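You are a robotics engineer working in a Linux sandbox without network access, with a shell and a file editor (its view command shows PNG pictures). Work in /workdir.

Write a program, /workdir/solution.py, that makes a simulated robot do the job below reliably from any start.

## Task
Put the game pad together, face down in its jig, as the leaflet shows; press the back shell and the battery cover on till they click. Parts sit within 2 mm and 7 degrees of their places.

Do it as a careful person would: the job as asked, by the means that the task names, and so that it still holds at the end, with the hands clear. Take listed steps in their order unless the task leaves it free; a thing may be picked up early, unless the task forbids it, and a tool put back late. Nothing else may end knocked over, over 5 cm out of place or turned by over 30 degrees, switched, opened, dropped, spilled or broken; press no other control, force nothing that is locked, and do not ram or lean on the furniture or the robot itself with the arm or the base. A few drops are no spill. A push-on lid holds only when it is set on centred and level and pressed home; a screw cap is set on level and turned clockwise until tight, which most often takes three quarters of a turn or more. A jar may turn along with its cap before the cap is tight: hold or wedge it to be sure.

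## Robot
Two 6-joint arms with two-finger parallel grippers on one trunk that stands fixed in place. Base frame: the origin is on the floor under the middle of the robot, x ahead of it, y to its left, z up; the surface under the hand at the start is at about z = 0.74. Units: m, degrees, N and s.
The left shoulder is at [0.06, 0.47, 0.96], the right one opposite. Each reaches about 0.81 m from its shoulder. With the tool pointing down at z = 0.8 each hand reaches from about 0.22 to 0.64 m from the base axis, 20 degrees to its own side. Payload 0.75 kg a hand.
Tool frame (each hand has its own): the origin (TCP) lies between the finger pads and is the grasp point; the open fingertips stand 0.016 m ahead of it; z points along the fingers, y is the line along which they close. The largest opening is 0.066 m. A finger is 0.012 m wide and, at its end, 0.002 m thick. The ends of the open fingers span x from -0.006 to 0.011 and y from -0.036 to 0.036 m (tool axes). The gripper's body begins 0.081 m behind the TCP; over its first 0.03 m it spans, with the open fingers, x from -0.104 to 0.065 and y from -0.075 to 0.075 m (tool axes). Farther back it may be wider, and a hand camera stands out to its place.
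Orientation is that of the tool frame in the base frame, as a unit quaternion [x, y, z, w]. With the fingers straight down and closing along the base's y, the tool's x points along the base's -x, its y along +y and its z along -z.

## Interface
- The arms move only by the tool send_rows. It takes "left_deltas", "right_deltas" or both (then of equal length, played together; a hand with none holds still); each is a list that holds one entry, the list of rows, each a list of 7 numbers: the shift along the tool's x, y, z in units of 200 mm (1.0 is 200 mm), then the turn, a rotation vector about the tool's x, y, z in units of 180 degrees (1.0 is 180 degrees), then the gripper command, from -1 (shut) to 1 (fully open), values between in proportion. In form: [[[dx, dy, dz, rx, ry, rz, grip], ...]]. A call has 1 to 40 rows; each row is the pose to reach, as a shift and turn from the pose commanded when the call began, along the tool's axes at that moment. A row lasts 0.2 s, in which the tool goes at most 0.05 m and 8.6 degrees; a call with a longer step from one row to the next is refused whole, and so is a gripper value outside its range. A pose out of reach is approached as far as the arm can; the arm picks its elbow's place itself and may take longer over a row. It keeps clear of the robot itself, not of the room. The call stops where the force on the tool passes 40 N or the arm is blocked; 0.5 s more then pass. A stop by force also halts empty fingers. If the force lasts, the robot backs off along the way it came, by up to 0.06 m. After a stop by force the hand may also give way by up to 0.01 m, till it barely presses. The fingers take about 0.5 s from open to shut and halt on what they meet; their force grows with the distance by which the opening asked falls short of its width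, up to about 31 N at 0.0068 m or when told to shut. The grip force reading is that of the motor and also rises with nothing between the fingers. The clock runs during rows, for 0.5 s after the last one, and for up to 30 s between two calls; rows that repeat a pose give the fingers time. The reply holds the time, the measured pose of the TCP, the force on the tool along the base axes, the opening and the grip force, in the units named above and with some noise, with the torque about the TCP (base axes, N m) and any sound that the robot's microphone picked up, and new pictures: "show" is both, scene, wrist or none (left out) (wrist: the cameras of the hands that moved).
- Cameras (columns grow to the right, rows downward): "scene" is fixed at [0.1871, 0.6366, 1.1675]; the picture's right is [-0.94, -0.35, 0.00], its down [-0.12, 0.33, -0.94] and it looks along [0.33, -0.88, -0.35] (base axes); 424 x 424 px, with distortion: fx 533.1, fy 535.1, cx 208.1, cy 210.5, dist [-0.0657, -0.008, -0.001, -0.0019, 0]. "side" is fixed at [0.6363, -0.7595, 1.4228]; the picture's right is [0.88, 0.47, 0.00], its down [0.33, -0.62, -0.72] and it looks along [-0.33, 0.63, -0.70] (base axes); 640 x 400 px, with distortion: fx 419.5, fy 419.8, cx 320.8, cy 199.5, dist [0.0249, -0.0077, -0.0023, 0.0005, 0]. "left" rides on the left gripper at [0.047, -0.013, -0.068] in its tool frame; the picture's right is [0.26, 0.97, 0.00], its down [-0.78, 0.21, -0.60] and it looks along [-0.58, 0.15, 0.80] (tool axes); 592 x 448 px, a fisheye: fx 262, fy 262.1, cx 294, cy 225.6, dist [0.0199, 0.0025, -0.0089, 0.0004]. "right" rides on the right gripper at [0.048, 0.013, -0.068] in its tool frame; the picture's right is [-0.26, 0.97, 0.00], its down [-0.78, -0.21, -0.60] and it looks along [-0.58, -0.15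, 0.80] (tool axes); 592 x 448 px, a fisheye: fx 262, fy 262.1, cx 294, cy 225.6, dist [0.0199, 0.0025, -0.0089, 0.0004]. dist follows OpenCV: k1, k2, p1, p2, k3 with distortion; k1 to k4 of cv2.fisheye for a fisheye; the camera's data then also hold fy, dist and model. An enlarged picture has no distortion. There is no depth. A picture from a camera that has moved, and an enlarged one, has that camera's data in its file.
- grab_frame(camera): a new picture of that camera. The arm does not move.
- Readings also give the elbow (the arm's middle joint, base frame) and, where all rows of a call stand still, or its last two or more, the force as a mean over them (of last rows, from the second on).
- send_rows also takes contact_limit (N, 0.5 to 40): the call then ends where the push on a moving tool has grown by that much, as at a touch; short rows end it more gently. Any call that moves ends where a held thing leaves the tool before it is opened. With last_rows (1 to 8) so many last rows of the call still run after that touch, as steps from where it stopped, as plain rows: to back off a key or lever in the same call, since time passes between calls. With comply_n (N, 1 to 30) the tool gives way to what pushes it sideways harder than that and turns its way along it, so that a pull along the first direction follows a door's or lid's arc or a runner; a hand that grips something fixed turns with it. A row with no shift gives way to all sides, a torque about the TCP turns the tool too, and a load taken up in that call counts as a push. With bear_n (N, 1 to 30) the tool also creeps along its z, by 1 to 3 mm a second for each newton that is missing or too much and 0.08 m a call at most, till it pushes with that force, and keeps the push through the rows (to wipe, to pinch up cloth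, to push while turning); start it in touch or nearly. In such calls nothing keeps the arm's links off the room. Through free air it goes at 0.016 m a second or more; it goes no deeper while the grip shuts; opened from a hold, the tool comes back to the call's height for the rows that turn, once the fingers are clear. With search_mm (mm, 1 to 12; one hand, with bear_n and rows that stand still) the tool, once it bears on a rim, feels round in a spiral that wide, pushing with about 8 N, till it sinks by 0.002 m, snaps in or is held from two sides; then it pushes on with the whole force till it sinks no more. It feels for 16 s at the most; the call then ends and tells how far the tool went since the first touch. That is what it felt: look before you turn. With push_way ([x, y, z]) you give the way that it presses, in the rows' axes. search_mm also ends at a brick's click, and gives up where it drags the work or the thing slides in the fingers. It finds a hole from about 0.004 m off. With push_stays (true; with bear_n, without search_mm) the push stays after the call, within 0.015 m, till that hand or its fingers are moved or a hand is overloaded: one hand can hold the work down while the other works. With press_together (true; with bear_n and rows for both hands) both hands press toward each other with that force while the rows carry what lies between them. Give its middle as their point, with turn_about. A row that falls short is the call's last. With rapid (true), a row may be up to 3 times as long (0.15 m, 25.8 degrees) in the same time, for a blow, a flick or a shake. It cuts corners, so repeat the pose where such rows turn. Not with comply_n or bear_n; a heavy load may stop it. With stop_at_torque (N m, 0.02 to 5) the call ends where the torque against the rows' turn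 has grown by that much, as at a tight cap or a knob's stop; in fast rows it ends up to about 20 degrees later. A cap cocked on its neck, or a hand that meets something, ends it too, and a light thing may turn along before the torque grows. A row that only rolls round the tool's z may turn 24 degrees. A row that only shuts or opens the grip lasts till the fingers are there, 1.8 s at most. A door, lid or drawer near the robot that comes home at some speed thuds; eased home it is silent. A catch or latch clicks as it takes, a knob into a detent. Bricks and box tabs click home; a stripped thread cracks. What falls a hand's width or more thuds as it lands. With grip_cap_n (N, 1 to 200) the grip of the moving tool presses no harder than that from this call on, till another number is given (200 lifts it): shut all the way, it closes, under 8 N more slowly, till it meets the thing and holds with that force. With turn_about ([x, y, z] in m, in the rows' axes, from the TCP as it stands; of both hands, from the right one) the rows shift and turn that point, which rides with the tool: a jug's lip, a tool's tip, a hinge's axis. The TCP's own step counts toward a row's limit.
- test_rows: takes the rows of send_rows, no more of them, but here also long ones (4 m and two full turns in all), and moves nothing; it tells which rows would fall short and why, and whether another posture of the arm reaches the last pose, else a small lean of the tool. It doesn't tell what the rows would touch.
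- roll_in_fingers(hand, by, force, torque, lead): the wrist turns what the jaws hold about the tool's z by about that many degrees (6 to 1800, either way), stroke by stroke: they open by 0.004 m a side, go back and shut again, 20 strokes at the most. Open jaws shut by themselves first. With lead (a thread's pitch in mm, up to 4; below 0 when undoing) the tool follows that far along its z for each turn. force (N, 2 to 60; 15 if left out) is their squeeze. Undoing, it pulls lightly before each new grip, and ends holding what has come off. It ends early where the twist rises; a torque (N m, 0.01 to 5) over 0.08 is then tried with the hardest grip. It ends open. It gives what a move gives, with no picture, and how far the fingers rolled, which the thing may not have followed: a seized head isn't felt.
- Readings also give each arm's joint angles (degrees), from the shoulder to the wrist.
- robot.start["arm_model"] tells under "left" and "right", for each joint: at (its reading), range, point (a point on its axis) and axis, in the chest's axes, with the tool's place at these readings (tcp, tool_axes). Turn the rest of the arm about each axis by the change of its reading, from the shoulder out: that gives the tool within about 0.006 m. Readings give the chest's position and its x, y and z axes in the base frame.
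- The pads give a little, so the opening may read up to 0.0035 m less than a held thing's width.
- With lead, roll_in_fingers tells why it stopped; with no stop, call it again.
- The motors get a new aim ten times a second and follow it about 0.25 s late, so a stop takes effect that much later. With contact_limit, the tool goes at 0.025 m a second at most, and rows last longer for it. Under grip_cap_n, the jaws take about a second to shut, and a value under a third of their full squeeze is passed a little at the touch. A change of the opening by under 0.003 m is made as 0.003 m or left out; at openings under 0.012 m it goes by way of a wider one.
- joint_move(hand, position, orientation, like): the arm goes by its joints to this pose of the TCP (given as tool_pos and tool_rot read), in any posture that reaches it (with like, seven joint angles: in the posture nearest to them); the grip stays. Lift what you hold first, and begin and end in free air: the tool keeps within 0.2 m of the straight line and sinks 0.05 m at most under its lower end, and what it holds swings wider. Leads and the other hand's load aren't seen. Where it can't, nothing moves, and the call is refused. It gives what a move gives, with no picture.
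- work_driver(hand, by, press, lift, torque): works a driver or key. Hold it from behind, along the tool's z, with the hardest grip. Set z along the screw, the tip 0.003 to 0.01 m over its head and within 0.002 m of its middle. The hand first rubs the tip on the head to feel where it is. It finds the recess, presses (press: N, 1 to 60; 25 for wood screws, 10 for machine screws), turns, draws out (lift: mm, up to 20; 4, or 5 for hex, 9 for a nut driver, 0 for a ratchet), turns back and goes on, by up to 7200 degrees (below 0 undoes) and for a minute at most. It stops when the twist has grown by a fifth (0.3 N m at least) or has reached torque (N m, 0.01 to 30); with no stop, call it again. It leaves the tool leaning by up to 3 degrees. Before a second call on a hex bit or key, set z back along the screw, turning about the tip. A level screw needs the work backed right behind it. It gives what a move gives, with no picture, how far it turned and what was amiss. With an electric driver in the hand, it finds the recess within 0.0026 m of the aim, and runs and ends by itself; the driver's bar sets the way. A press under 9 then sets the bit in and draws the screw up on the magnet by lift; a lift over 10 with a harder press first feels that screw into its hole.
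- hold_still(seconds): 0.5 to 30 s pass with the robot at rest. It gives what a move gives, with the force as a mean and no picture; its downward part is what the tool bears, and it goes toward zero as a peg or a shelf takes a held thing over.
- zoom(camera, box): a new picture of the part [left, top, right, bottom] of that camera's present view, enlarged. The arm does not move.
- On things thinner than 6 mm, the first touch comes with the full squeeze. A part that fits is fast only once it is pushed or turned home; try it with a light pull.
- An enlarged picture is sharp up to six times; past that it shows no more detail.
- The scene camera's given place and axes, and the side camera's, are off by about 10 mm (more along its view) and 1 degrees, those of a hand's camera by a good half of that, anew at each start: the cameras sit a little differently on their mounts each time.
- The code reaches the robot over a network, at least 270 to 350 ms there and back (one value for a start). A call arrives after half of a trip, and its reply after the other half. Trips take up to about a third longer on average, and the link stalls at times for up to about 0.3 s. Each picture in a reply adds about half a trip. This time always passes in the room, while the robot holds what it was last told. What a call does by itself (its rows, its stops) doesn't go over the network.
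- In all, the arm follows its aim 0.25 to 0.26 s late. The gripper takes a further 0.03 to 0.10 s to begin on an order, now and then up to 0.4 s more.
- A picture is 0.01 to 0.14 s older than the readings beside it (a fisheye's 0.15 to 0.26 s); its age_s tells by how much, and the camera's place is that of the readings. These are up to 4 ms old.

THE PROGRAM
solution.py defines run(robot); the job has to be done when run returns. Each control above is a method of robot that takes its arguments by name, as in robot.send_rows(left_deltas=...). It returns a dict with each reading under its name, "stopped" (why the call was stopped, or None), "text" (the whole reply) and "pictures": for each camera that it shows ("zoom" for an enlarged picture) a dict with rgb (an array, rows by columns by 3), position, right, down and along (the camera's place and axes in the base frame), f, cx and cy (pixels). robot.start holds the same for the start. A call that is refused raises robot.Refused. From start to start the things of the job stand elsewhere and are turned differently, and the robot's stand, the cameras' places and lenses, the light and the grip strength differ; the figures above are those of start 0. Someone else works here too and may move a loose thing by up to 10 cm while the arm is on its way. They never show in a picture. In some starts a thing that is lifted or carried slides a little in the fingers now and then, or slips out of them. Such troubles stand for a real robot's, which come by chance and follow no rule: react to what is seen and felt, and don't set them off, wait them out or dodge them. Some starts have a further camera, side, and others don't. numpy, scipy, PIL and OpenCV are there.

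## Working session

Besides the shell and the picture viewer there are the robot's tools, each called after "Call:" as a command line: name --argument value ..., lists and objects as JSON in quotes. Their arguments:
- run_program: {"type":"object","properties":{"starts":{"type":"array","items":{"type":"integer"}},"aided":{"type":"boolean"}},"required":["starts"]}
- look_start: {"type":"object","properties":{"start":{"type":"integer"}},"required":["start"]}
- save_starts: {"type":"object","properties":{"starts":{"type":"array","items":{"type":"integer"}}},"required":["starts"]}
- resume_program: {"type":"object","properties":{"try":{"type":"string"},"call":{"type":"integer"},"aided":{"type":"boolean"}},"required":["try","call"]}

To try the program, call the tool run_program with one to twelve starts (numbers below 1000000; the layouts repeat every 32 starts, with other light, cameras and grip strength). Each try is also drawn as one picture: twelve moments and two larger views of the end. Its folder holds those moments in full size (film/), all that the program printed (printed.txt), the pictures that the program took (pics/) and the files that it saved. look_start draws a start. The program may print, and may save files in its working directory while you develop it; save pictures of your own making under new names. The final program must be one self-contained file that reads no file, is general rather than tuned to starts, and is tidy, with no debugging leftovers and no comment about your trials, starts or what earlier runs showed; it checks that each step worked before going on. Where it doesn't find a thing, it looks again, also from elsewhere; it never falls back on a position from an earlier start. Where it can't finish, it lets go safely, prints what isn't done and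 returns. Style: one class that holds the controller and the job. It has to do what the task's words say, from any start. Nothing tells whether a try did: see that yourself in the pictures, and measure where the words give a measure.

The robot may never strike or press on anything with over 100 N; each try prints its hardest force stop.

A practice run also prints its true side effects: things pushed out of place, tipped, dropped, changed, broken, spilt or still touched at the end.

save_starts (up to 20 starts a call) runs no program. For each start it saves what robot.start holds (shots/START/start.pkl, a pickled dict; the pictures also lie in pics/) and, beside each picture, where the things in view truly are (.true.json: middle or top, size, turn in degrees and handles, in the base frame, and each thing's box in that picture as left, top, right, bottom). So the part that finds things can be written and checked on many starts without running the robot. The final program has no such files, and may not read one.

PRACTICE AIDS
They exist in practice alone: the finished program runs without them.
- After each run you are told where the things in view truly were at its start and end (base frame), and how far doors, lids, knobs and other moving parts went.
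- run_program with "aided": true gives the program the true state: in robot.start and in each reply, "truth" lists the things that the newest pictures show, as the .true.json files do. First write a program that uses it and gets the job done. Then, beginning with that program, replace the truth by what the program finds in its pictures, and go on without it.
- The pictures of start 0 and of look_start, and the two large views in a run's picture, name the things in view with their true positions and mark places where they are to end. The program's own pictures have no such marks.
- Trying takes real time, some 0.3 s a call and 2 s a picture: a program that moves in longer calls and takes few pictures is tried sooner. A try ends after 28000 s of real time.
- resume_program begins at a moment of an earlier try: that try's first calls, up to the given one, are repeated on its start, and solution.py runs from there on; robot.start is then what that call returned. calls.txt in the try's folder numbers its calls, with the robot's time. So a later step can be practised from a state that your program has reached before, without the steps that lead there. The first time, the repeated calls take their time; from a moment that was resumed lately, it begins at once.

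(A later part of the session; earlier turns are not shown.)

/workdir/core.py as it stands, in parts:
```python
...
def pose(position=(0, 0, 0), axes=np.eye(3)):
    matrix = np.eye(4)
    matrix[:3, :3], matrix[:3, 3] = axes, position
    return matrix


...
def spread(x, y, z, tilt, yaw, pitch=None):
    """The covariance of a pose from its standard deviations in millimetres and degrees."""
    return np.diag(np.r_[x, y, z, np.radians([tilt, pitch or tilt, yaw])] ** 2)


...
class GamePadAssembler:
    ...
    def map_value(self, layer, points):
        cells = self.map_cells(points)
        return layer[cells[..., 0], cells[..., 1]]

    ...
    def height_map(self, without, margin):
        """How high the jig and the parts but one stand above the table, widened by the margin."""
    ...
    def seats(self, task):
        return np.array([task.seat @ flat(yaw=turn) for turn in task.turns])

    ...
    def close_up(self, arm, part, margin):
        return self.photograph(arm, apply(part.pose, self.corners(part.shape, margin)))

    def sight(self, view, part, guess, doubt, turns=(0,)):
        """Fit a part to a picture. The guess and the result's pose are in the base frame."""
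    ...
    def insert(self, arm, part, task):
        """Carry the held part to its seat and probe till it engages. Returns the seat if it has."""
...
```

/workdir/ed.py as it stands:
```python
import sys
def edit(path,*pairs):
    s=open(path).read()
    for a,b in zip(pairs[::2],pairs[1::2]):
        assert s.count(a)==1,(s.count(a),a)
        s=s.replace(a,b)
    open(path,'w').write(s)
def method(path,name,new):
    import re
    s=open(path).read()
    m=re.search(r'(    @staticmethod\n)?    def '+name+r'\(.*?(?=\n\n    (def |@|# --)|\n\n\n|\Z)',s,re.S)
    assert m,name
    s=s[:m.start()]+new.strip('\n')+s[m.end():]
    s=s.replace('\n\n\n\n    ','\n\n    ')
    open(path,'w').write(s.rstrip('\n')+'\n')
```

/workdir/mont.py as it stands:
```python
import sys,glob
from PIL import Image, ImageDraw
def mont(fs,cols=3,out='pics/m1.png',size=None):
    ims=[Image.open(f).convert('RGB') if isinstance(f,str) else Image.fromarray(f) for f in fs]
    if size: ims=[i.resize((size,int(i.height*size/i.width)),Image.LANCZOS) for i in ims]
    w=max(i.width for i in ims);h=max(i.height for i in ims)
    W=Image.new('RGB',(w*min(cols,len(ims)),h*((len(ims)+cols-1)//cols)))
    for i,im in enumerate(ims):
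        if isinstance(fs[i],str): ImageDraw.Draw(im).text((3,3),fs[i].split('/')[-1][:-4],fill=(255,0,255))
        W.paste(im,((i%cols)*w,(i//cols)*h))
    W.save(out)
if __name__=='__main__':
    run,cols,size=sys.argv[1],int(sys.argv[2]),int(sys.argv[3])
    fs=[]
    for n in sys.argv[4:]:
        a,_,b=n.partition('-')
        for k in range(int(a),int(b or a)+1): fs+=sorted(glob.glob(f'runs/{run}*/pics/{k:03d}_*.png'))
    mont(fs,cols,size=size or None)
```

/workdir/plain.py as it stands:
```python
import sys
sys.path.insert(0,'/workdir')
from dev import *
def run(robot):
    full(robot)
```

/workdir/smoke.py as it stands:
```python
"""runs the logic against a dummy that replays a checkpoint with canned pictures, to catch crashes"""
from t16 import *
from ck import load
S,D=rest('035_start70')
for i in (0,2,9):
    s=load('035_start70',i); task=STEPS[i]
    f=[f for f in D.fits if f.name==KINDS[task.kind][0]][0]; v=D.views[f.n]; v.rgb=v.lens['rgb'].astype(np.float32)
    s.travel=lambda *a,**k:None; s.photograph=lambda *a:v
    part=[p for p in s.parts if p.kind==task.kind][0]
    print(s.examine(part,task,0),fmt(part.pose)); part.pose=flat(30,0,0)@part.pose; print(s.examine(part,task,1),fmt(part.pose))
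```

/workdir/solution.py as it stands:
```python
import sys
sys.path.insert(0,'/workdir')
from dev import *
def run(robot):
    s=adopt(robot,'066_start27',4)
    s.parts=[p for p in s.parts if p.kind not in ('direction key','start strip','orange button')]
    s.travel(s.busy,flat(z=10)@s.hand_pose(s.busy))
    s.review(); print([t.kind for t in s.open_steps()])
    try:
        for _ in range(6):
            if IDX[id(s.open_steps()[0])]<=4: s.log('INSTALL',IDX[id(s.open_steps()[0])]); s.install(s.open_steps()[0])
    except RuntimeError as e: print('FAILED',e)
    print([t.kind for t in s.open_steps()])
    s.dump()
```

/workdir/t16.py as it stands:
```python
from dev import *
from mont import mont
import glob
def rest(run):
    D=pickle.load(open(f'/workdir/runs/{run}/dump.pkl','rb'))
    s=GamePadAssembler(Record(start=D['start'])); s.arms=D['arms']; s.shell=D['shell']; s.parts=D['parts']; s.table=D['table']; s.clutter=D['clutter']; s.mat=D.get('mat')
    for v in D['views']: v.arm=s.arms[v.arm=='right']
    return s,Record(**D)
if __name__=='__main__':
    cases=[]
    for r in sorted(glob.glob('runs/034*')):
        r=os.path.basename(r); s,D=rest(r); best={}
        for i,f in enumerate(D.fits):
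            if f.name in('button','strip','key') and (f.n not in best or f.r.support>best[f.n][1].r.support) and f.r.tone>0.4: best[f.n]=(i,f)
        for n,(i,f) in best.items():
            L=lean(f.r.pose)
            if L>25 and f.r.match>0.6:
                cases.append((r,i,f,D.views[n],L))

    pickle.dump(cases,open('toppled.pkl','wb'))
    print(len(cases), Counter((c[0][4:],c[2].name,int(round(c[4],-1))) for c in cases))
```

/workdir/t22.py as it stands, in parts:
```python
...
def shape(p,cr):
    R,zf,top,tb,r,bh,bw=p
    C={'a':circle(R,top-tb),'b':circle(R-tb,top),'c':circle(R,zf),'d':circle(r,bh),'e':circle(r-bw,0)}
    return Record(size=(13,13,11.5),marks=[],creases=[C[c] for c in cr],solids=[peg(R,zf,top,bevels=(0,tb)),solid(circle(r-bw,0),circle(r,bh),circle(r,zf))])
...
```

View /workdir/pics/m1.png

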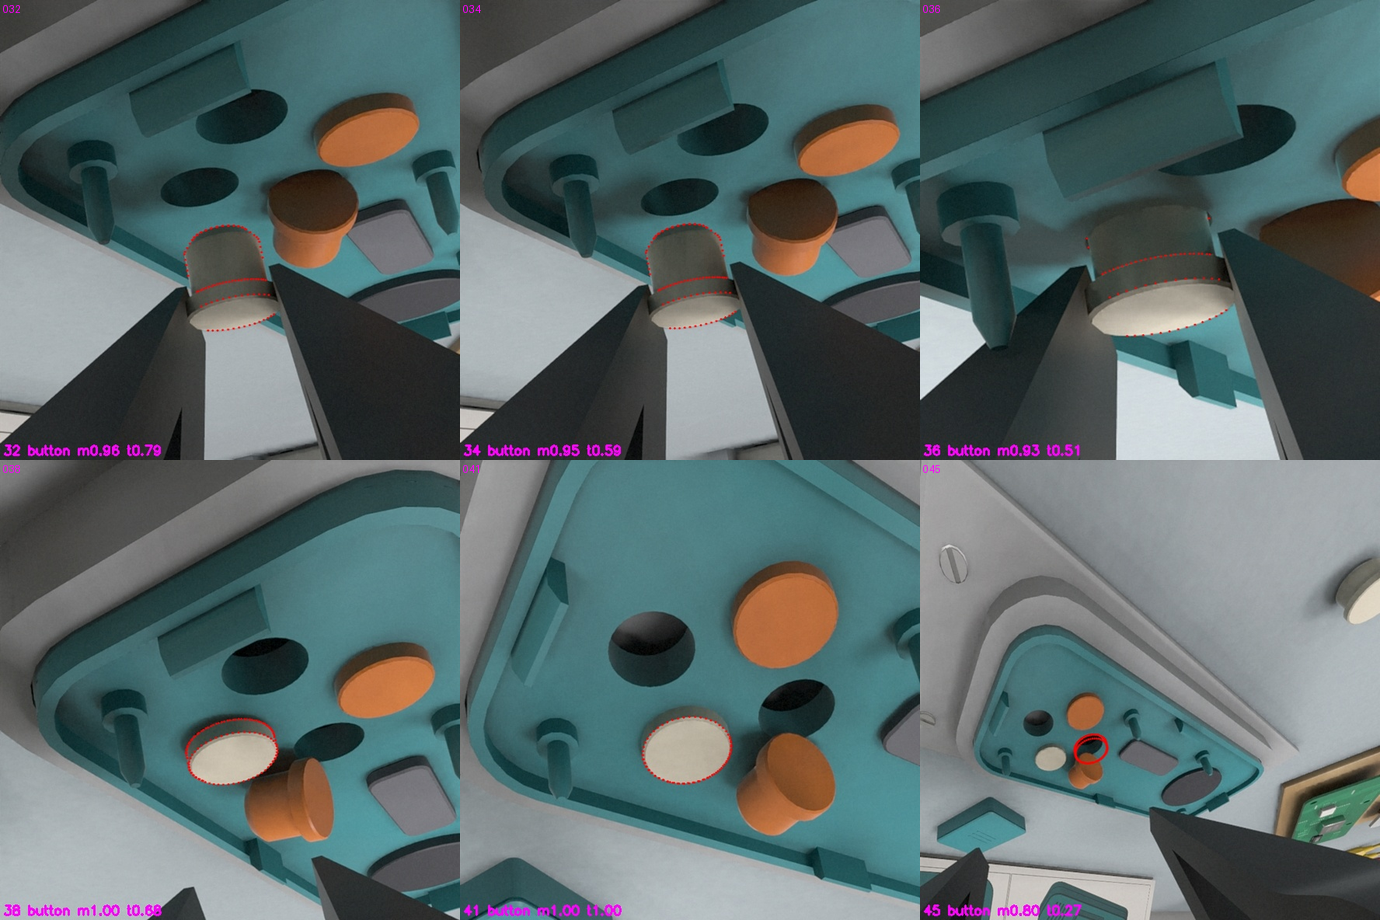

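```bash
cd /workdir && python - <<'EOF'
from mont import *
fs=[f'runs/077_start27/f/{i:03d}.jpg' for i in (2,123)]
mont(fs,2,size=560)
EOF
```

```text
(no output)
```

View /workdir/pics/m1.png

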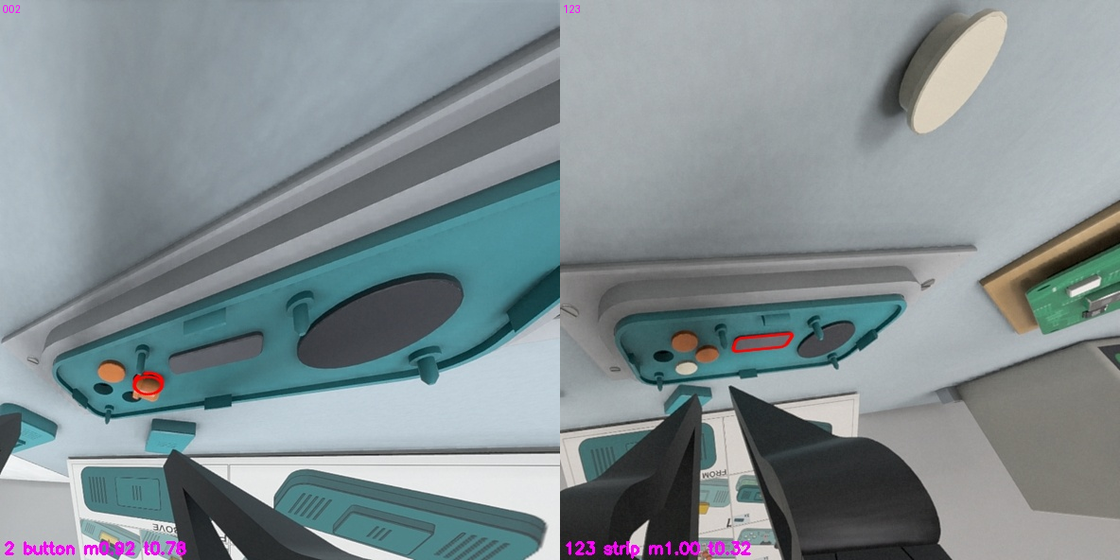

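```bash
cd /workdir && python - <<'EOF'
from ed import *
method('core.py','review','''
    def review(self):
        """Look whether the newest part's neighbours are still in their seats. Doubtful ones count as loose again."""
        *earlier, newest = self.fitted
        for part in earlier:
            top = part.pose[2, 3] + part.shape.size[2] - self.table
            covered = self.map_value(self.height_map(part, 0), part.pose[:3, 3]) > top
            if not covered and norm((part.pose - newest.pose)[:2, 3]) < 50:
                result = self.sight(self.close_up(self.busy, part, 10), part, part.pose, spread(0.7, 0.7, 0.8, 2, 1.5))
                seated = (result.good or result.match > 0.95) and norm((result.pose - part.pose)[:3, 3]) < 2.5
                if np.isfinite(result.support) and not seated:
                    self.fitted = [other for other in self.fitted if other is not part]
                    self.parts.insert(0, part)
''')
EOF
python smoke.py; awk 'length>125' core.py; cp solution.py exp27.py; cp plain.py solution.py
```

```text
True [343.3 38.1 739.6 y-112.5 t0.1]
False [373.3 38.1 739.6 y-112.5 t0.1]
True [290.4 -107.7 740.1 y-44.4 t0.2]
False [320.4 -107.7 740.1 y-44.4 t0.2]
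True [489.6 -282.7 739.5 y-28.3 t0.0]
True [489.6 -282.8 739.4 y151.7 t0.1]
```

Call:
run_program --starts '[59,62,91,94,521,522,524,526,528,530,533,536]'

```text
start 59: the program ran to its end; ended at 1207 s after 529 calls; force stops 0; side effects: none; picture: runs/078_start59/film.png
truly, at the start (base frame, m): orange pad button middle [0.619, 0.107, 0.746], turned 65.0 degrees; cream pad button middle [0.446, 0.021, 0.746], turned -4.0 degrees; cream pad button middle [0.369, -0.144, 0.746], turned -55.0 degrees; orange pad button middle [0.605, -0.115, 0.746], turned 97.0 degrees; direction key middle [0.426, -0.063, 0.746], turned 175.0 degrees; start key strip middle [0.355, 0.126, 0.745], turned 67.0 degrees; contact rubber middle [0.464, 0.276, 0.756], turned -113.0 degrees; contact rubber middle [0.434, 0.206, 0.756], turned -113.0 degrees; pad circuit board middle [0.505, 0.217, 0.758], turned -113.0 degrees; battery pack middle [0.458, -0.156, 0.744], turned 41.0 degrees; back shell middle [0.577, -0.219, 0.749], turned -75.0 degrees; battery cover middle [0.622, -0.045, 0.746], turned 153.0 degrees; ribbed rest middle [0.478, 0.229, 0.747], turned -113.0 degrees; front shell middle [0.525, 0.0, 0.759], turned -90.0 degrees; polish bottle middle [0.35, -0.382, 0.776], turned -95.0 degrees; yellow lead middle [0.422, 0.481, 0.743]
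truly, at the end (base frame, m): orange pad button middle [0.513, -0.042, 0.753], turned 51.0 degrees; cream pad button middle [0.525, -0.054, 0.753], turned 13.0 degrees; cream pad button middle [0.537, -0.042, 0.753], turned 36.0 degrees; orange pad button middle [0.525, -0.03, 0.753], turned 86.0 degrees; direction key middle [0.525, 0.042, 0.753], turned -179.0 degrees; contact rubber middle [0.525, 0.042, 0.761], turned -180.0 degrees; pad circuit board middle [0.525, 0.0, 0.766], turned -90.0 degrees; battery pack middle [0.525, 0.0, 0.778], turned 90.0 degrees; back shell middle [0.525, 0.0, 0.768], turned -90.0 degrees; battery cover middle [0.525, 0.0, 0.779], turned 90.0 degrees; polish bottle middle [0.35, -0.382, 0.776], turned -95.0 degrees; alcohol bottle middle [0.425, -0.382, 0.783], turned -80.0 degrees; swab tube middle [0.505, -0.381, 0.783], turned -85.0 degrees; yellow lead middle [0.422, 0.481, 0.743]; ribbed rest middle [0.478, 0.229, 0.747], turned -113.0 degrees; yellow plug middle [0.534, 0.447, 0.746], turned -90.0 degrees
done 1190.5

start 62: the program ran to its end; ended at 998 s after 428 calls; force stops 0; side effects: none; picture: runs/078_start62/film.png
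truly, at the start (base frame, m): orange pad button middle [0.539, -0.005, 0.746], turned -174.0 degrees; cream pad button middle [0.565, 0.089, 0.746], turned 163.0 degrees; cream pad button middle [0.413, -0.018, 0.746], turned 121.0 degrees; orange pad button middle [0.283, -0.191, 0.746], turned -140.0 degrees; direction key middle [0.358, 0.272, 0.746], turned -11.0 degrees; start key strip middle [0.366, 0.323, 0.745], turned -31.0 degrees; contact rubber middle [0.472, 0.315, 0.756], turned -88.0 degrees; contact rubber middle [0.475, 0.239, 0.756], turned -88.0 degrees; pad circuit board middle [0.534, 0.279, 0.758], turned -88.0 degrees; battery pack middle [0.448, -0.142, 0.744], turned 1.0 degrees; back shell middle [0.334, 0.106, 0.749], turned -2.0 degrees; battery cover middle [0.356, 0.022, 0.746], turned 30.0 degrees; alcohol bottle middle [0.375, -0.282, 0.783], turned -80.0 degrees; polish bottle middle [0.3, -0.282, 0.776], turned -95.0 degrees; swab tube middle [0.455, -0.281, 0.783], turned -85.0 degrees; front shell middle [0.475, 0.1, 0.759], turned -90.0 degrees
truly, at the end (base frame, m): orange pad button middle [0.463, 0.058, 0.753], turned 144.0 degrees; cream pad button middle [0.475, 0.046, 0.753], turned 103.0 degrees; cream pad button middle [0.487, 0.058, 0.753], turned 135.0 degrees; orange pad button middle [0.475, 0.07, 0.753], turned -167.0 degrees; direction key middle [0.475, 0.142, 0.753], turned -90.0 degrees; start key strip middle [0.469, 0.1, 0.753], turned -90.0 degrees; contact rubber middle [0.475, 0.142, 0.761], turned -180.0 degrees; contact rubber middle [0.475, 0.059, 0.761], turned -90.0 degrees; pad circuit board middle [0.474, 0.1, 0.766], turned -90.0 degrees; battery pack middle [0.475, 0.1, 0.778], turned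 90.0 degrees; back shell middle [0.475, 0.1, 0.768], turned -90.0 degrees; battery cover middle [0.475, 0.1, 0.779], turned 90.0 degrees; polish bottle middle [0.3, -0.282, 0.776], turned -95.0 degrees; alcohol bottle middle [0.375, -0.282, 0.783], turned -80.0 degrees; swab tube middle [0.455, -0.281, 0.783], turned -85.0 degrees; contact spray can middle [0.535, -0.28, 0.792], turned -105.0 degrees
done 982.1

start 91: the program ran to its end; ended at 1034 s after 441 calls; force stops 0; side effects: none; picture: runs/078_start91/film.png
truly, at the start (base frame, m): orange pad button middle [0.62, 0.107, 0.746], turned 65.0 degrees; cream pad button middle [0.446, 0.021, 0.746], turned -4.0 degrees; cream pad button middle [0.369, -0.144, 0.746], turned -55.0 degrees; orange pad button middle [0.605, -0.115, 0.746], turned 97.0 degrees; direction key middle [0.426, -0.063, 0.746], turned 175.0 degrees; start key strip middle [0.355, 0.126, 0.745], turned 67.0 degrees; contact rubber middle [0.464, 0.276, 0.756], turned -113.0 degrees; contact rubber middle [0.435, 0.205, 0.756], turned -113.0 degrees; pad circuit board middle [0.505, 0.217, 0.758], turned -113.0 degrees; battery pack middle [0.458, -0.157, 0.744], turned 41.0 degrees; back shell middle [0.577, -0.219, 0.749], turned -75.0 degrees; battery cover middle [0.622, -0.045, 0.746], turned 153.0 degrees; front shell middle [0.525, 0.0, 0.759], turned -90.0 degrees; polish bottle middle [0.35, -0.382, 0.776], turned -95.0 degrees; alcohol bottle middle [0.425, -0.382, 0.783], turned -80.0 degrees; ribbed rest middle [0.478, 0.229, 0.747], turned -113.0 degrees
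truly, at the end (base frame, m): orange pad button middle [0.513, -0.042, 0.753], turned 52.0 degrees; cream pad button middle [0.525, -0.054, 0.753], turned 28.0 degrees; orange pad button middle [0.525, -0.03, 0.753], turned 82.0 degrees; direction key middle [0.525, 0.042, 0.753], turned 180.0 degrees; start key strip middle [0.519, 0.0, 0.753], turned 90.0 degrees; contact rubber middle [0.525, 0.042, 0.761], turned 0.0 degrees; contact rubber middle [0.525, -0.042, 0.761], turned -90.0 degrees; pad circuit board middle [0.525, 0.0, 0.766], turned -90.0 degrees; battery pack middle [0.525, 0.0, 0.778], turned 90.0 degrees; back shell middle [0.525, 0.0, 0.768], turned -90.0 degrees; battery cover middle [0.525, 0.0, 0.779], turned 90.0 degrees; polish bottle middle [0.35, -0.382, 0.776], turned -95.0 degrees; alcohol bottle middle [0.425, -0.382, 0.783], turned -80.0 degrees; swab tube middle [0.505, -0.381, 0.783], turned -85.0 degrees; yellow lead middle [0.422, 0.481, 0.743]; ribbed rest middle [0.478, 0.229, 0.747], turned -113.0 degrees
done 1018.5

start 94: the program ran to its end; ended at 984 s after 454 calls; force stops 0; side effects: none; picture: runs/078_start94/film.png
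truly, at the start (base frame, m): orange pad button middle [0.539, -0.005, 0.746], turned -174.0 degrees; cream pad button middle [0.565, 0.089, 0.746], turned 163.0 degrees; cream pad button middle [0.413, -0.018, 0.746], turned 121.0 degrees; orange pad button middle [0.283, -0.191, 0.746], turned -140.0 degrees; direction key middle [0.358, 0.272, 0.746], turned -11.0 degrees; start key strip middle [0.366, 0.323, 0.745], turned -31.0 degrees; contact rubber middle [0.472, 0.315, 0.756], turned -88.0 degrees; contact rubber middle [0.475, 0.239, 0.756], turned -88.0 degrees; pad circuit board middle [0.534, 0.279, 0.758], turned -88.0 degrees; battery pack middle [0.448, -0.142, 0.744], turned 1.0 degrees; back shell middle [0.334, 0.106, 0.749], turned -2.0 degrees; battery cover middle [0.356, 0.022, 0.746], turned 30.0 degrees; alcohol bottle middle [0.375, -0.282, 0.783], turned -80.0 degrees; polish bottle middle [0.3, -0.282, 0.776], turned -95.0 degrees; front shell middle [0.475, 0.1, 0.759], turned -90.0 degrees; swab tube middle [0.455, -0.281, 0.783], turned -85.0 degrees
truly, at the end (base frame, m): orange pad button middle [0.463, 0.059, 0.753], turned 124.0 degrees; cream pad button middle [0.475, 0.046, 0.753], turned 111.0 degrees; cream pad button middle [0.487, 0.058, 0.753], turned 139.0 degrees; orange pad button middle [0.475, 0.07, 0.753], turned -33.0 degrees; direction key middle [0.475, 0.142, 0.753], turned -90.0 degrees; start key strip middle [0.469, 0.1, 0.753], turned -90.0 degrees; contact rubber middle [0.475, 0.142, 0.761], turned -180.0 degrees; contact rubber middle [0.475, 0.058, 0.761], turned -90.0 degrees; pad circuit board middle [0.474, 0.101, 0.766], turned -90.0 degrees; battery pack middle [0.475, 0.1, 0.778], turned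 90.0 degrees; back shell middle [0.475, 0.1, 0.768], turned -90.0 degrees; battery cover middle [0.475, 0.1, 0.779], turned 90.0 degrees; polish bottle middle [0.3, -0.282, 0.776], turned -95.0 degrees; alcohol bottle middle [0.375, -0.282, 0.783], turned -80.0 degrees; swab tube middle [0.455, -0.281, 0.783], turned -85.0 degrees; contact spray can middle [0.535, -0.28, 0.792], turned -105.0 degrees
done 969.0

start 521: the program ran to its end; ended at 980 s after 430 calls; force stops 0; side effects: none; picture: runs/078_start521/film.png
truly, at the start (base frame, m): orange pad button middle [0.342, 0.035, 0.746], turned 94.0 degrees; cream pad button middle [0.401, -0.094, 0.746], turned -21.0 degrees; cream pad button middle [0.325, -0.032, 0.746], turned 127.0 degrees; orange pad button middle [0.351, -0.222, 0.746], turned -109.0 degrees; direction key middle [0.393, -0.176, 0.746], turned 76.0 degrees; start key strip middle [0.37, -0.04, 0.745], turned 47.0 degrees; contact rubber middle [0.502, 0.17, 0.756], turned -86.0 degrees; contact rubber middle [0.507, 0.094, 0.756], turned -86.0 degrees; pad circuit board middle [0.565, 0.136, 0.758], turned -86.0 degrees; battery pack middle [0.378, 0.195, 0.744], turned -38.0 degrees; back shell middle [0.544, -0.264, 0.749], turned 53.0 degrees; battery cover middle [0.578, -0.02, 0.746], turned -140.0 degrees; front shell middle [0.475, -0.05, 0.759], turned -90.0 degrees; ribbed rest middle [0.535, 0.134, 0.747], turned -86.0 degrees; yellow plug middle [0.484, 0.397, 0.746], turned -90.0 degrees; yellow lead middle [0.372, 0.431, 0.743]
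truly, at the end (base frame, m): orange pad button middle [0.463, -0.092, 0.753], turned 110.0 degrees; cream pad button middle [0.487, -0.092, 0.753], turned 15.0 degrees; cream pad button middle [0.475, -0.104, 0.753], turned 144.0 degrees; orange pad button middle [0.475, -0.08, 0.753], turned -117.0 degrees; direction key middle [0.475, -0.008, 0.753], turned 0.0 degrees; start key strip middle [0.469, -0.05, 0.753], turned -90.0 degrees; contact rubber middle [0.475, -0.092, 0.761], turned -90.0 degrees; contact rubber middle [0.475, -0.008, 0.761], turned -180.0 degrees; pad circuit board middle [0.475, -0.05, 0.766], turned -90.0 degrees; battery pack middle [0.475, -0.05, 0.778], turned -90.0 degrees; back shell middle [0.475, -0.05, 0.768], turned 90.0 degrees; battery cover middle [0.475, -0.05, 0.779], turned -90.0 degrees; polish bottle middle [0.3, -0.432, 0.776], turned -95.0 degrees; alcohol bottle middle [0.375, -0.432, 0.783], turned -80.0 degrees; yellow lead middle [0.372, 0.431, 0.743]; swab tube middle [0.455, -0.431, 0.783], turned -85.0 degrees
done 965.7

start 522: the program ran to its end; ended at 907 s after 392 calls; force stops 0; side effects: none; picture: runs/078_start522/film.png
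truly, at the start (base frame, m): orange pad button middle [0.333, -0.306, 0.746], turned -36.0 degrees; cream pad button middle [0.605, -0.249, 0.746], turned -89.0 degrees; cream pad button middle [0.391, -0.373, 0.746], turned -147.0 degrees; orange pad button middle [0.386, -0.091, 0.746], turned 171.0 degrees; direction key middle [0.378, -0.046, 0.746], turned -174.0 degrees; start key strip middle [0.388, -0.289, 0.745], turned 98.0 degrees; contact rubber middle [0.514, 0.162, 0.756], turned -89.0 degrees; contact rubber middle [0.516, 0.086, 0.756], turned -89.0 degrees; pad circuit board middle [0.576, 0.125, 0.758], turned -89.0 degrees; battery pack middle [0.305, 0.054, 0.744], turned -28.0 degrees; back shell middle [0.504, -0.269, 0.749], turned -174.0 degrees; battery cover middle [0.381, 0.069, 0.746], turned -35.0 degrees; front shell middle [0.475, -0.1, 0.759], turned -90.0 degrees; ribbed rest middle [0.546, 0.125, 0.747], turned -89.0 degrees; alcohol bottle middle [0.375, -0.482, 0.783], turned -80.0 degrees; swab tube middle [0.455, -0.481, 0.783], turned -85.0 degrees
truly, at the end (base frame, m): orange pad button middle [0.463, -0.142, 0.753], turned 27.0 degrees; cream pad button middle [0.475, -0.154, 0.753], turned -40.0 degrees; cream pad button middle [0.487, -0.142, 0.753], turned -178.0 degrees; orange pad button middle [0.475, -0.13, 0.753], turned 143.0 degrees; direction key middle [0.475, -0.058, 0.753], turned -180.0 degrees; start key strip middle [0.469, -0.1, 0.753], turned 89.0 degrees; contact rubber middle [0.475, -0.058, 0.761], turned -180.0 degrees; contact rubber middle [0.475, -0.142, 0.761], turned -90.0 degrees; pad circuit board middle [0.475, -0.1, 0.766], turned -90.0 degrees; battery pack middle [0.475, -0.1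, 0.778], turned -90.0 degrees; back shell middle [0.475, -0.1, 0.768], turned -90.0 degrees; battery cover middle [0.475, -0.1, 0.779], turned -90.0 degrees; yellow lead middle [0.372, 0.381, 0.743]; polish bottle middle [0.3, -0.482, 0.776], turned -95.0 degrees; alcohol bottle middle [0.375, -0.482, 0.783], turned -80.0 degrees; yellow plug middle [0.484, 0.347, 0.746], turned -90.0 degrees
done 892.0

start 524: the program ran to its end; ended at 3431 s after 1625 calls; force stops 0; side effects: none; picture: runs/078_start524/film.png
truly, at the start (base frame, m): orange pad button middle [0.405, -0.068, 0.746], turned 121.0 degrees; cream pad button middle [0.37, -0.052, 0.746], turned -11.0 degrees; cream pad button middle [0.33, -0.337, 0.746], turned -109.0 degrees; orange pad button middle [0.594, -0.033, 0.746], turned -127.0 degrees; direction key middle [0.332, -0.124, 0.746], turned 66.0 degrees; start key strip middle [0.556, -0.095, 0.745], turned -60.0 degrees; contact rubber middle [0.394, 0.187, 0.756], turned -122.0 degrees; contact rubber middle [0.354, 0.122, 0.756], turned -122.0 degrees; pad circuit board middle [0.426, 0.122, 0.758], turned -122.0 degrees; battery pack middle [0.372, -0.272, 0.744], turned -11.0 degrees; back shell middle [0.53, -0.337, 0.749], turned -54.0 degrees; battery cover middle [0.3, -0.254, 0.746], turned 63.0 degrees; ribbed rest middle [0.4, 0.138, 0.747], turned -122.0 degrees; front shell middle [0.475, -0.1, 0.759], turned -90.0 degrees; alcohol bottle middle [0.375, -0.482, 0.783], turned -80.0 degrees; swab tube middle [0.455, -0.481, 0.783], turned -85.0 degrees
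truly, at the end (base frame, m): orange pad button middle [0.475, -0.13, 0.755], turned 104.0 degrees; cream pad button middle [0.476, -0.154, 0.755], turned 12.0 degrees; cream pad button middle [0.487, -0.142, 0.754], turned 135.0 degrees; orange pad button middle [0.463, -0.142, 0.756], turned 136.0 degrees; direction key middle [0.475, -0.058, 0.755], turned 90.0 degrees; start key strip middle [0.469, -0.099, 0.756], turned -90.0 degrees; contact rubber middle [0.476, -0.058, 0.763], turned -180.0 degrees; contact rubber middle [0.476, -0.141, 0.763], turned -90.0 degrees; pad circuit board middle [0.477, -0.099, 0.769], turned -90.0 degrees; battery pack middle [0.372, -0.272, 0.744], turned -11.0 degrees; back shell middle [0.53, -0.337, 0.749], turned -54.0 degrees; battery cover middle [0.3, -0.254, 0.746], turned 63.0 degrees; front shell middle [0.475, -0.1, 0.762], turned -90.0 degrees; yellow lead middle [0.372, 0.381, 0.743]; ribbed rest middle [0.392, 0.144, 0.747], turned -122.0 degrees; leaflet middle [0.731, -0.105, 0.873], turned -90.0 degrees
FAILED the board cannot be brought into its place 3431.3

start 526: the program ran to its end; ended at 876 s after 372 calls; force stops 0; side effects: none; picture: runs/078_start526/film.png
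truly, at the start (base frame, m): orange pad button middle [0.398, -0.016, 0.746], turned -64.0 degrees; cream pad button middle [0.372, -0.096, 0.746], turned 138.0 degrees; cream pad button middle [0.386, 0.017, 0.746], turned 94.0 degrees; orange pad button middle [0.297, -0.124, 0.746], turned -133.0 degrees; direction key middle [0.505, 0.387, 0.746], turned 116.0 degrees; start key strip middle [0.299, 0.084, 0.745], turned -178.0 degrees; contact rubber middle [0.489, 0.296, 0.756], turned -90.0 degrees; contact rubber middle [0.489, 0.22, 0.756], turned -90.0 degrees; pad circuit board middle [0.55, 0.258, 0.758], turned -90.0 degrees; battery pack middle [0.391, 0.204, 0.744], turned 69.0 degrees; back shell middle [0.529, -0.127, 0.749], turned 29.0 degrees; battery cover middle [0.392, -0.169, 0.746], turned -88.0 degrees; front shell middle [0.475, 0.05, 0.759], turned -90.0 degrees; ribbed rest middle [0.52, 0.258, 0.747], turned -90.0 degrees; yellow lead middle [0.372, 0.531, 0.743]; yellow plug middle [0.484, 0.497, 0.746], turned -90.0 degrees
truly, at the end (base frame, m): orange pad button middle [0.463, 0.008, 0.753], turned -79.0 degrees; cream pad button middle [0.487, 0.008, 0.753], turned 151.0 degrees; cream pad button middle [0.475, -0.003, 0.753], turned 96.0 degrees; orange pad button middle [0.475, 0.02, 0.753], turned -105.0 degrees; direction key middle [0.475, 0.092, 0.753], turned 0.0 degrees; start key strip middle [0.469, 0.05, 0.753], turned -90.0 degrees; contact rubber middle [0.475, 0.092, 0.761], turned 180.0 degrees; contact rubber middle [0.475, 0.008, 0.761], turned -90.0 degrees; pad circuit board middle [0.475, 0.051, 0.766], turned -90.0 degrees; battery pack middle [0.475, 0.05, 0.778], turned 90.0 degrees; back shell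 middle [0.475, 0.05, 0.768], turned 91.0 degrees; battery cover middle [0.475, 0.05, 0.779], turned -89.0 degrees; polish bottle middle [0.3, -0.332, 0.776], turned -95.0 degrees; alcohol bottle middle [0.375, -0.332, 0.783], turned -80.0 degrees; swab tube middle [0.455, -0.331, 0.783], turned -85.0 degrees; contact spray can middle [0.535, -0.33, 0.792], turned -105.0 degrees
done 860.1

start 528: the program ran to its end; ended at 1032 s after 436 calls; force stops 0; side effects: none; picture: runs/078_start528/film.png
truly, at the start (base frame, m): orange pad button middle [0.404, -0.115, 0.746], turned 150.0 degrees; cream pad button middle [0.402, -0.319, 0.746], turned -113.0 degrees; cream pad button middle [0.457, -0.123, 0.746], turned 173.0 degrees; orange pad button middle [0.641, -0.308, 0.746], turned -73.0 degrees; direction key middle [0.374, 0.064, 0.746], turned 73.0 degrees; start key strip middle [0.636, 0.089, 0.745], turned 120.0 degrees; contact rubber middle [0.501, 0.224, 0.756], turned -97.0 degrees; contact rubber middle [0.492, 0.148, 0.756], turned -97.0 degrees; pad circuit board middle [0.557, 0.178, 0.758], turned -97.0 degrees; battery pack middle [0.44, 0.026, 0.744], turned 58.0 degrees; back shell middle [0.521, -0.271, 0.749], turned 178.0 degrees; battery cover middle [0.381, -0.238, 0.746], turned 28.0 degrees; ribbed rest middle [0.528, 0.182, 0.747], turned -97.0 degrees; front shell middle [0.525, -0.05, 0.759], turned -90.0 degrees; polish bottle middle [0.35, -0.432, 0.776], turned -95.0 degrees; alcohol bottle middle [0.425, -0.432, 0.783], turned -80.0 degrees
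truly, at the end (base frame, m): orange pad button middle [0.525, -0.08, 0.753], turned 159.0 degrees; cream pad button middle [0.525, -0.104, 0.753], turned -20.0 degrees; cream pad button middle [0.537, -0.092, 0.753], turned -127.0 degrees; orange pad button middle [0.513, -0.092, 0.753], turned -14.0 degrees; direction key middle [0.525, -0.008, 0.753], turned 89.0 degrees; start key strip middle [0.519, -0.05, 0.753], turned 91.0 degrees; contact rubber middle [0.525, -0.092, 0.761], turned -90.0 degrees; contact rubber middle [0.525, -0.008, 0.761], turned 0.0 degrees; pad circuit board middle [0.525, -0.05, 0.766], turned -90.0 degrees; battery pack middle [0.525, -0.05, 0.778], turned 90.0 degrees; back shell middle [0.525, -0.05, 0.768], turned -90.0 degrees; battery cover middle [0.525, -0.05, 0.779], turned -90.0 degrees; polish bottle middle [0.35, -0.432, 0.776], turned -95.0 degrees; alcohol bottle middle [0.425, -0.432, 0.783], turned -80.0 degrees; yellow lead middle [0.422, 0.431, 0.743]; swab tube middle [0.505, -0.431, 0.783], turned -85.0 degrees
done 1018.0

start 530: the program ran to its end; ended at 875 s after 395 calls; force stops 0; side effects: none; picture: runs/078_start530/film.png
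truly, at the start (base frame, m): orange pad button middle [0.582, -0.133, 0.746], turned -52.0 degrees; cream pad button middle [0.334, -0.252, 0.746], turned 161.0 degrees; cream pad button middle [0.374, -0.039, 0.746], turned -28.0 degrees; orange pad button middle [0.304, -0.274, 0.746], turned 4.0 degrees; direction key middle [0.396, -0.206, 0.746], turned -167.0 degrees; start key strip middle [0.289, -0.088, 0.745], turned 107.0 degrees; contact rubber middle [0.43, 0.142, 0.756], turned -118.0 degrees; contact rubber middle [0.395, 0.075, 0.756], turned -118.0 degrees; pad circuit board middle [0.466, 0.08, 0.758], turned -118.0 degrees; battery pack middle [0.382, -0.138, 0.744], turned 122.0 degrees; back shell middle [0.521, -0.352, 0.749], turned 94.0 degrees; battery cover middle [0.312, -0.163, 0.746], turned 103.0 degrees; ribbed rest middle [0.44, 0.094, 0.747], turned -118.0 degrees; front shell middle [0.475, -0.15, 0.759], turned -90.0 degrees; yellow plug middle [0.484, 0.297, 0.746], turned -90.0 degrees; yellow lead middle [0.372, 0.331, 0.743]
truly, at the end (base frame, m): orange pad button middle [0.463, -0.192, 0.753], turned -4.0 degrees; cream pad button middle [0.487, -0.192, 0.753], turned 75.0 degrees; cream pad button middle [0.475, -0.204, 0.753], turned -89.0 degrees; orange pad button middle [0.475, -0.18, 0.753], turned -25.0 degrees; direction key middle [0.475, -0.108, 0.753], turned -180.0 degrees; start key strip middle [0.469, -0.15, 0.753], turned 89.0 degrees; contact rubber middle [0.476, -0.108, 0.761], turned 180.0 degrees; contact rubber middle [0.475, -0.192, 0.761], turned -90.0 degrees; pad circuit board middle [0.476, -0.15, 0.766], turned -90.0 degrees; battery pack middle [0.475, -0.15, 0.778], turned 90.0 degrees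; back shell middle [0.475, -0.15, 0.768], turned 90.0 degrees; battery cover middle [0.475, -0.15, 0.779], turned 90.0 degrees; yellow lead middle [0.372, 0.331, 0.743]; yellow plug middle [0.484, 0.297, 0.746], turned -90.0 degrees; polish bottle middle [0.3, -0.532, 0.776], turned -95.0 degrees; yellow plug middle [0.49, 0.363, 0.746], turned -90.0 degrees
done 860.1

start 533: the program ran to its end; ended at 1462 s after 651 calls; force stops 0; side effects: none; picture: runs/078_start533/film.png
truly, at the start (base frame, m): orange pad button middle [0.323, -0.335, 0.746], turned -100.0 degrees; cream pad button middle [0.318, -0.132, 0.746], turned -75.0 degrees; cream pad button middle [0.589, -0.068, 0.746], turned 164.0 degrees; orange pad button middle [0.304, -0.089, 0.746], turned 93.0 degrees; direction key middle [0.369, 0.072, 0.746], turned 91.0 degrees; start key strip middle [0.379, -0.091, 0.745], turned -78.0 degrees; contact rubber middle [0.505, 0.099, 0.756], turned -94.0 degrees; contact rubber middle [0.499, 0.023, 0.756], turned -94.0 degrees; pad circuit board middle [0.563, 0.056, 0.758], turned -94.0 degrees; battery pack middle [0.39, -0.293, 0.744], turned -137.0 degrees; back shell middle [0.438, -0.407, 0.749], turned -165.0 degrees; battery cover middle [0.307, -0.014, 0.746], turned -97.0 degrees; front shell middle [0.475, -0.15, 0.759], turned -90.0 degrees; ribbed rest middle [0.533, 0.059, 0.747], turned -94.0 degrees; alcohol bottle middle [0.375, -0.532, 0.783], turned -80.0 degrees; swab tube middle [0.455, -0.531, 0.783], turned -85.0 degrees
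truly, at the end (base frame, m): orange pad button middle [0.465, -0.192, 0.754], turned -92.0 degrees; cream pad button middle [0.488, -0.192, 0.757], turned -167.0 degrees; cream pad button middle [0.477, -0.204, 0.756], turned 120.0 degrees; orange pad button middle [0.477, -0.18, 0.756], turned 64.0 degrees; direction key middle [0.476, -0.108, 0.756], turned 91.0 degrees; start key strip middle [0.471, -0.15, 0.756], turned -89.0 degrees; contact rubber middle [0.475, -0.108, 0.763], turned -180.0 degrees; contact rubber middle [0.476, -0.192, 0.764], turned -89.0 degrees; pad circuit board middle [0.475, -0.15, 0.769], turned -90.0 degrees; battery pack middle [0.474, -0.15, 0.78], turned -90.0 degrees; back shell middle [0.475, -0.15, 0.771], turned -89.0 degrees; battery cover middle [0.474, -0.15, 0.782], turned -89.0 degrees; yellow lead middle [0.372, 0.331, 0.743]; yellow plug middle [0.484, 0.297, 0.746], turned -90.0 degrees; yellow plug middle [0.49, 0.363, 0.746], turned -90.0 degrees; polish bottle middle [0.3, -0.532, 0.776], turned -95.0 degrees
done 1415.3 PERCHED

start 536: the program ran to its end; ended at 1022 s after 440 calls; force stops 0; side effects: none; picture: runs/078_start536/film.png
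truly, at the start (base frame, m): orange pad button middle [0.446, 0.067, 0.746], turned 153.0 degrees; cream pad button middle [0.516, -0.374, 0.746], turned -86.0 degrees; cream pad button middle [0.394, -0.144, 0.746], turned 11.0 degrees; orange pad button middle [0.434, -0.19, 0.746], turned 95.0 degrees; direction key middle [0.452, 0.12, 0.746], turned -94.0 degrees; start key strip middle [0.415, 0.179, 0.745], turned -144.0 degrees; contact rubber middle [0.537, 0.156, 0.756], turned -88.0 degrees; contact rubber middle [0.54, 0.08, 0.756], turned -88.0 degrees; pad circuit board middle [0.599, 0.12, 0.758], turned -88.0 degrees; battery pack middle [0.631, -0.194, 0.744], turned 174.0 degrees; back shell middle [0.498, -0.262, 0.749], turned -12.0 degrees; battery cover middle [0.625, -0.054, 0.746], turned 57.0 degrees; front shell middle [0.525, -0.1, 0.759], turned -90.0 degrees; ribbed rest middle [0.569, 0.119, 0.747], turned -88.0 degrees; yellow lead middle [0.422, 0.381, 0.743]; alcohol bottle middle [0.425, -0.482, 0.783], turned -80.0 degrees
truly, at the end (base frame, m): orange pad button middle [0.513, -0.142, 0.753], turned 174.0 degrees; cream pad button middle [0.525, -0.154, 0.753], turned -7.0 degrees; cream pad button middle [0.537, -0.142, 0.753], turned -5.0 degrees; orange pad button middle [0.525, -0.13, 0.753], turned 74.0 degrees; direction key middle [0.525, -0.058, 0.753], turned -90.0 degrees; start key strip middle [0.519, -0.1, 0.753], turned 90.0 degrees; contact rubber middle [0.525, -0.058, 0.761], turned 180.0 degrees; contact rubber middle [0.525, -0.142, 0.761], turned -90.0 degrees; pad circuit board middle [0.524, -0.1, 0.766], turned -90.0 degrees; battery pack middle [0.525, -0.1, 0.778], turned -90.0 degrees; back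 shell middle [0.525, -0.1, 0.768], turned 90.0 degrees; battery cover middle [0.525, -0.1, 0.779], turned 90.0 degrees; polish bottle middle [0.35, -0.482, 0.776], turned -95.0 degrees; yellow lead middle [0.422, 0.381, 0.743]; alcohol bottle middle [0.425, -0.482, 0.783], turned -80.0 degrees; swab tube middle [0.505, -0.481, 0.783], turned -85.0 degrees
done 1007.1
```

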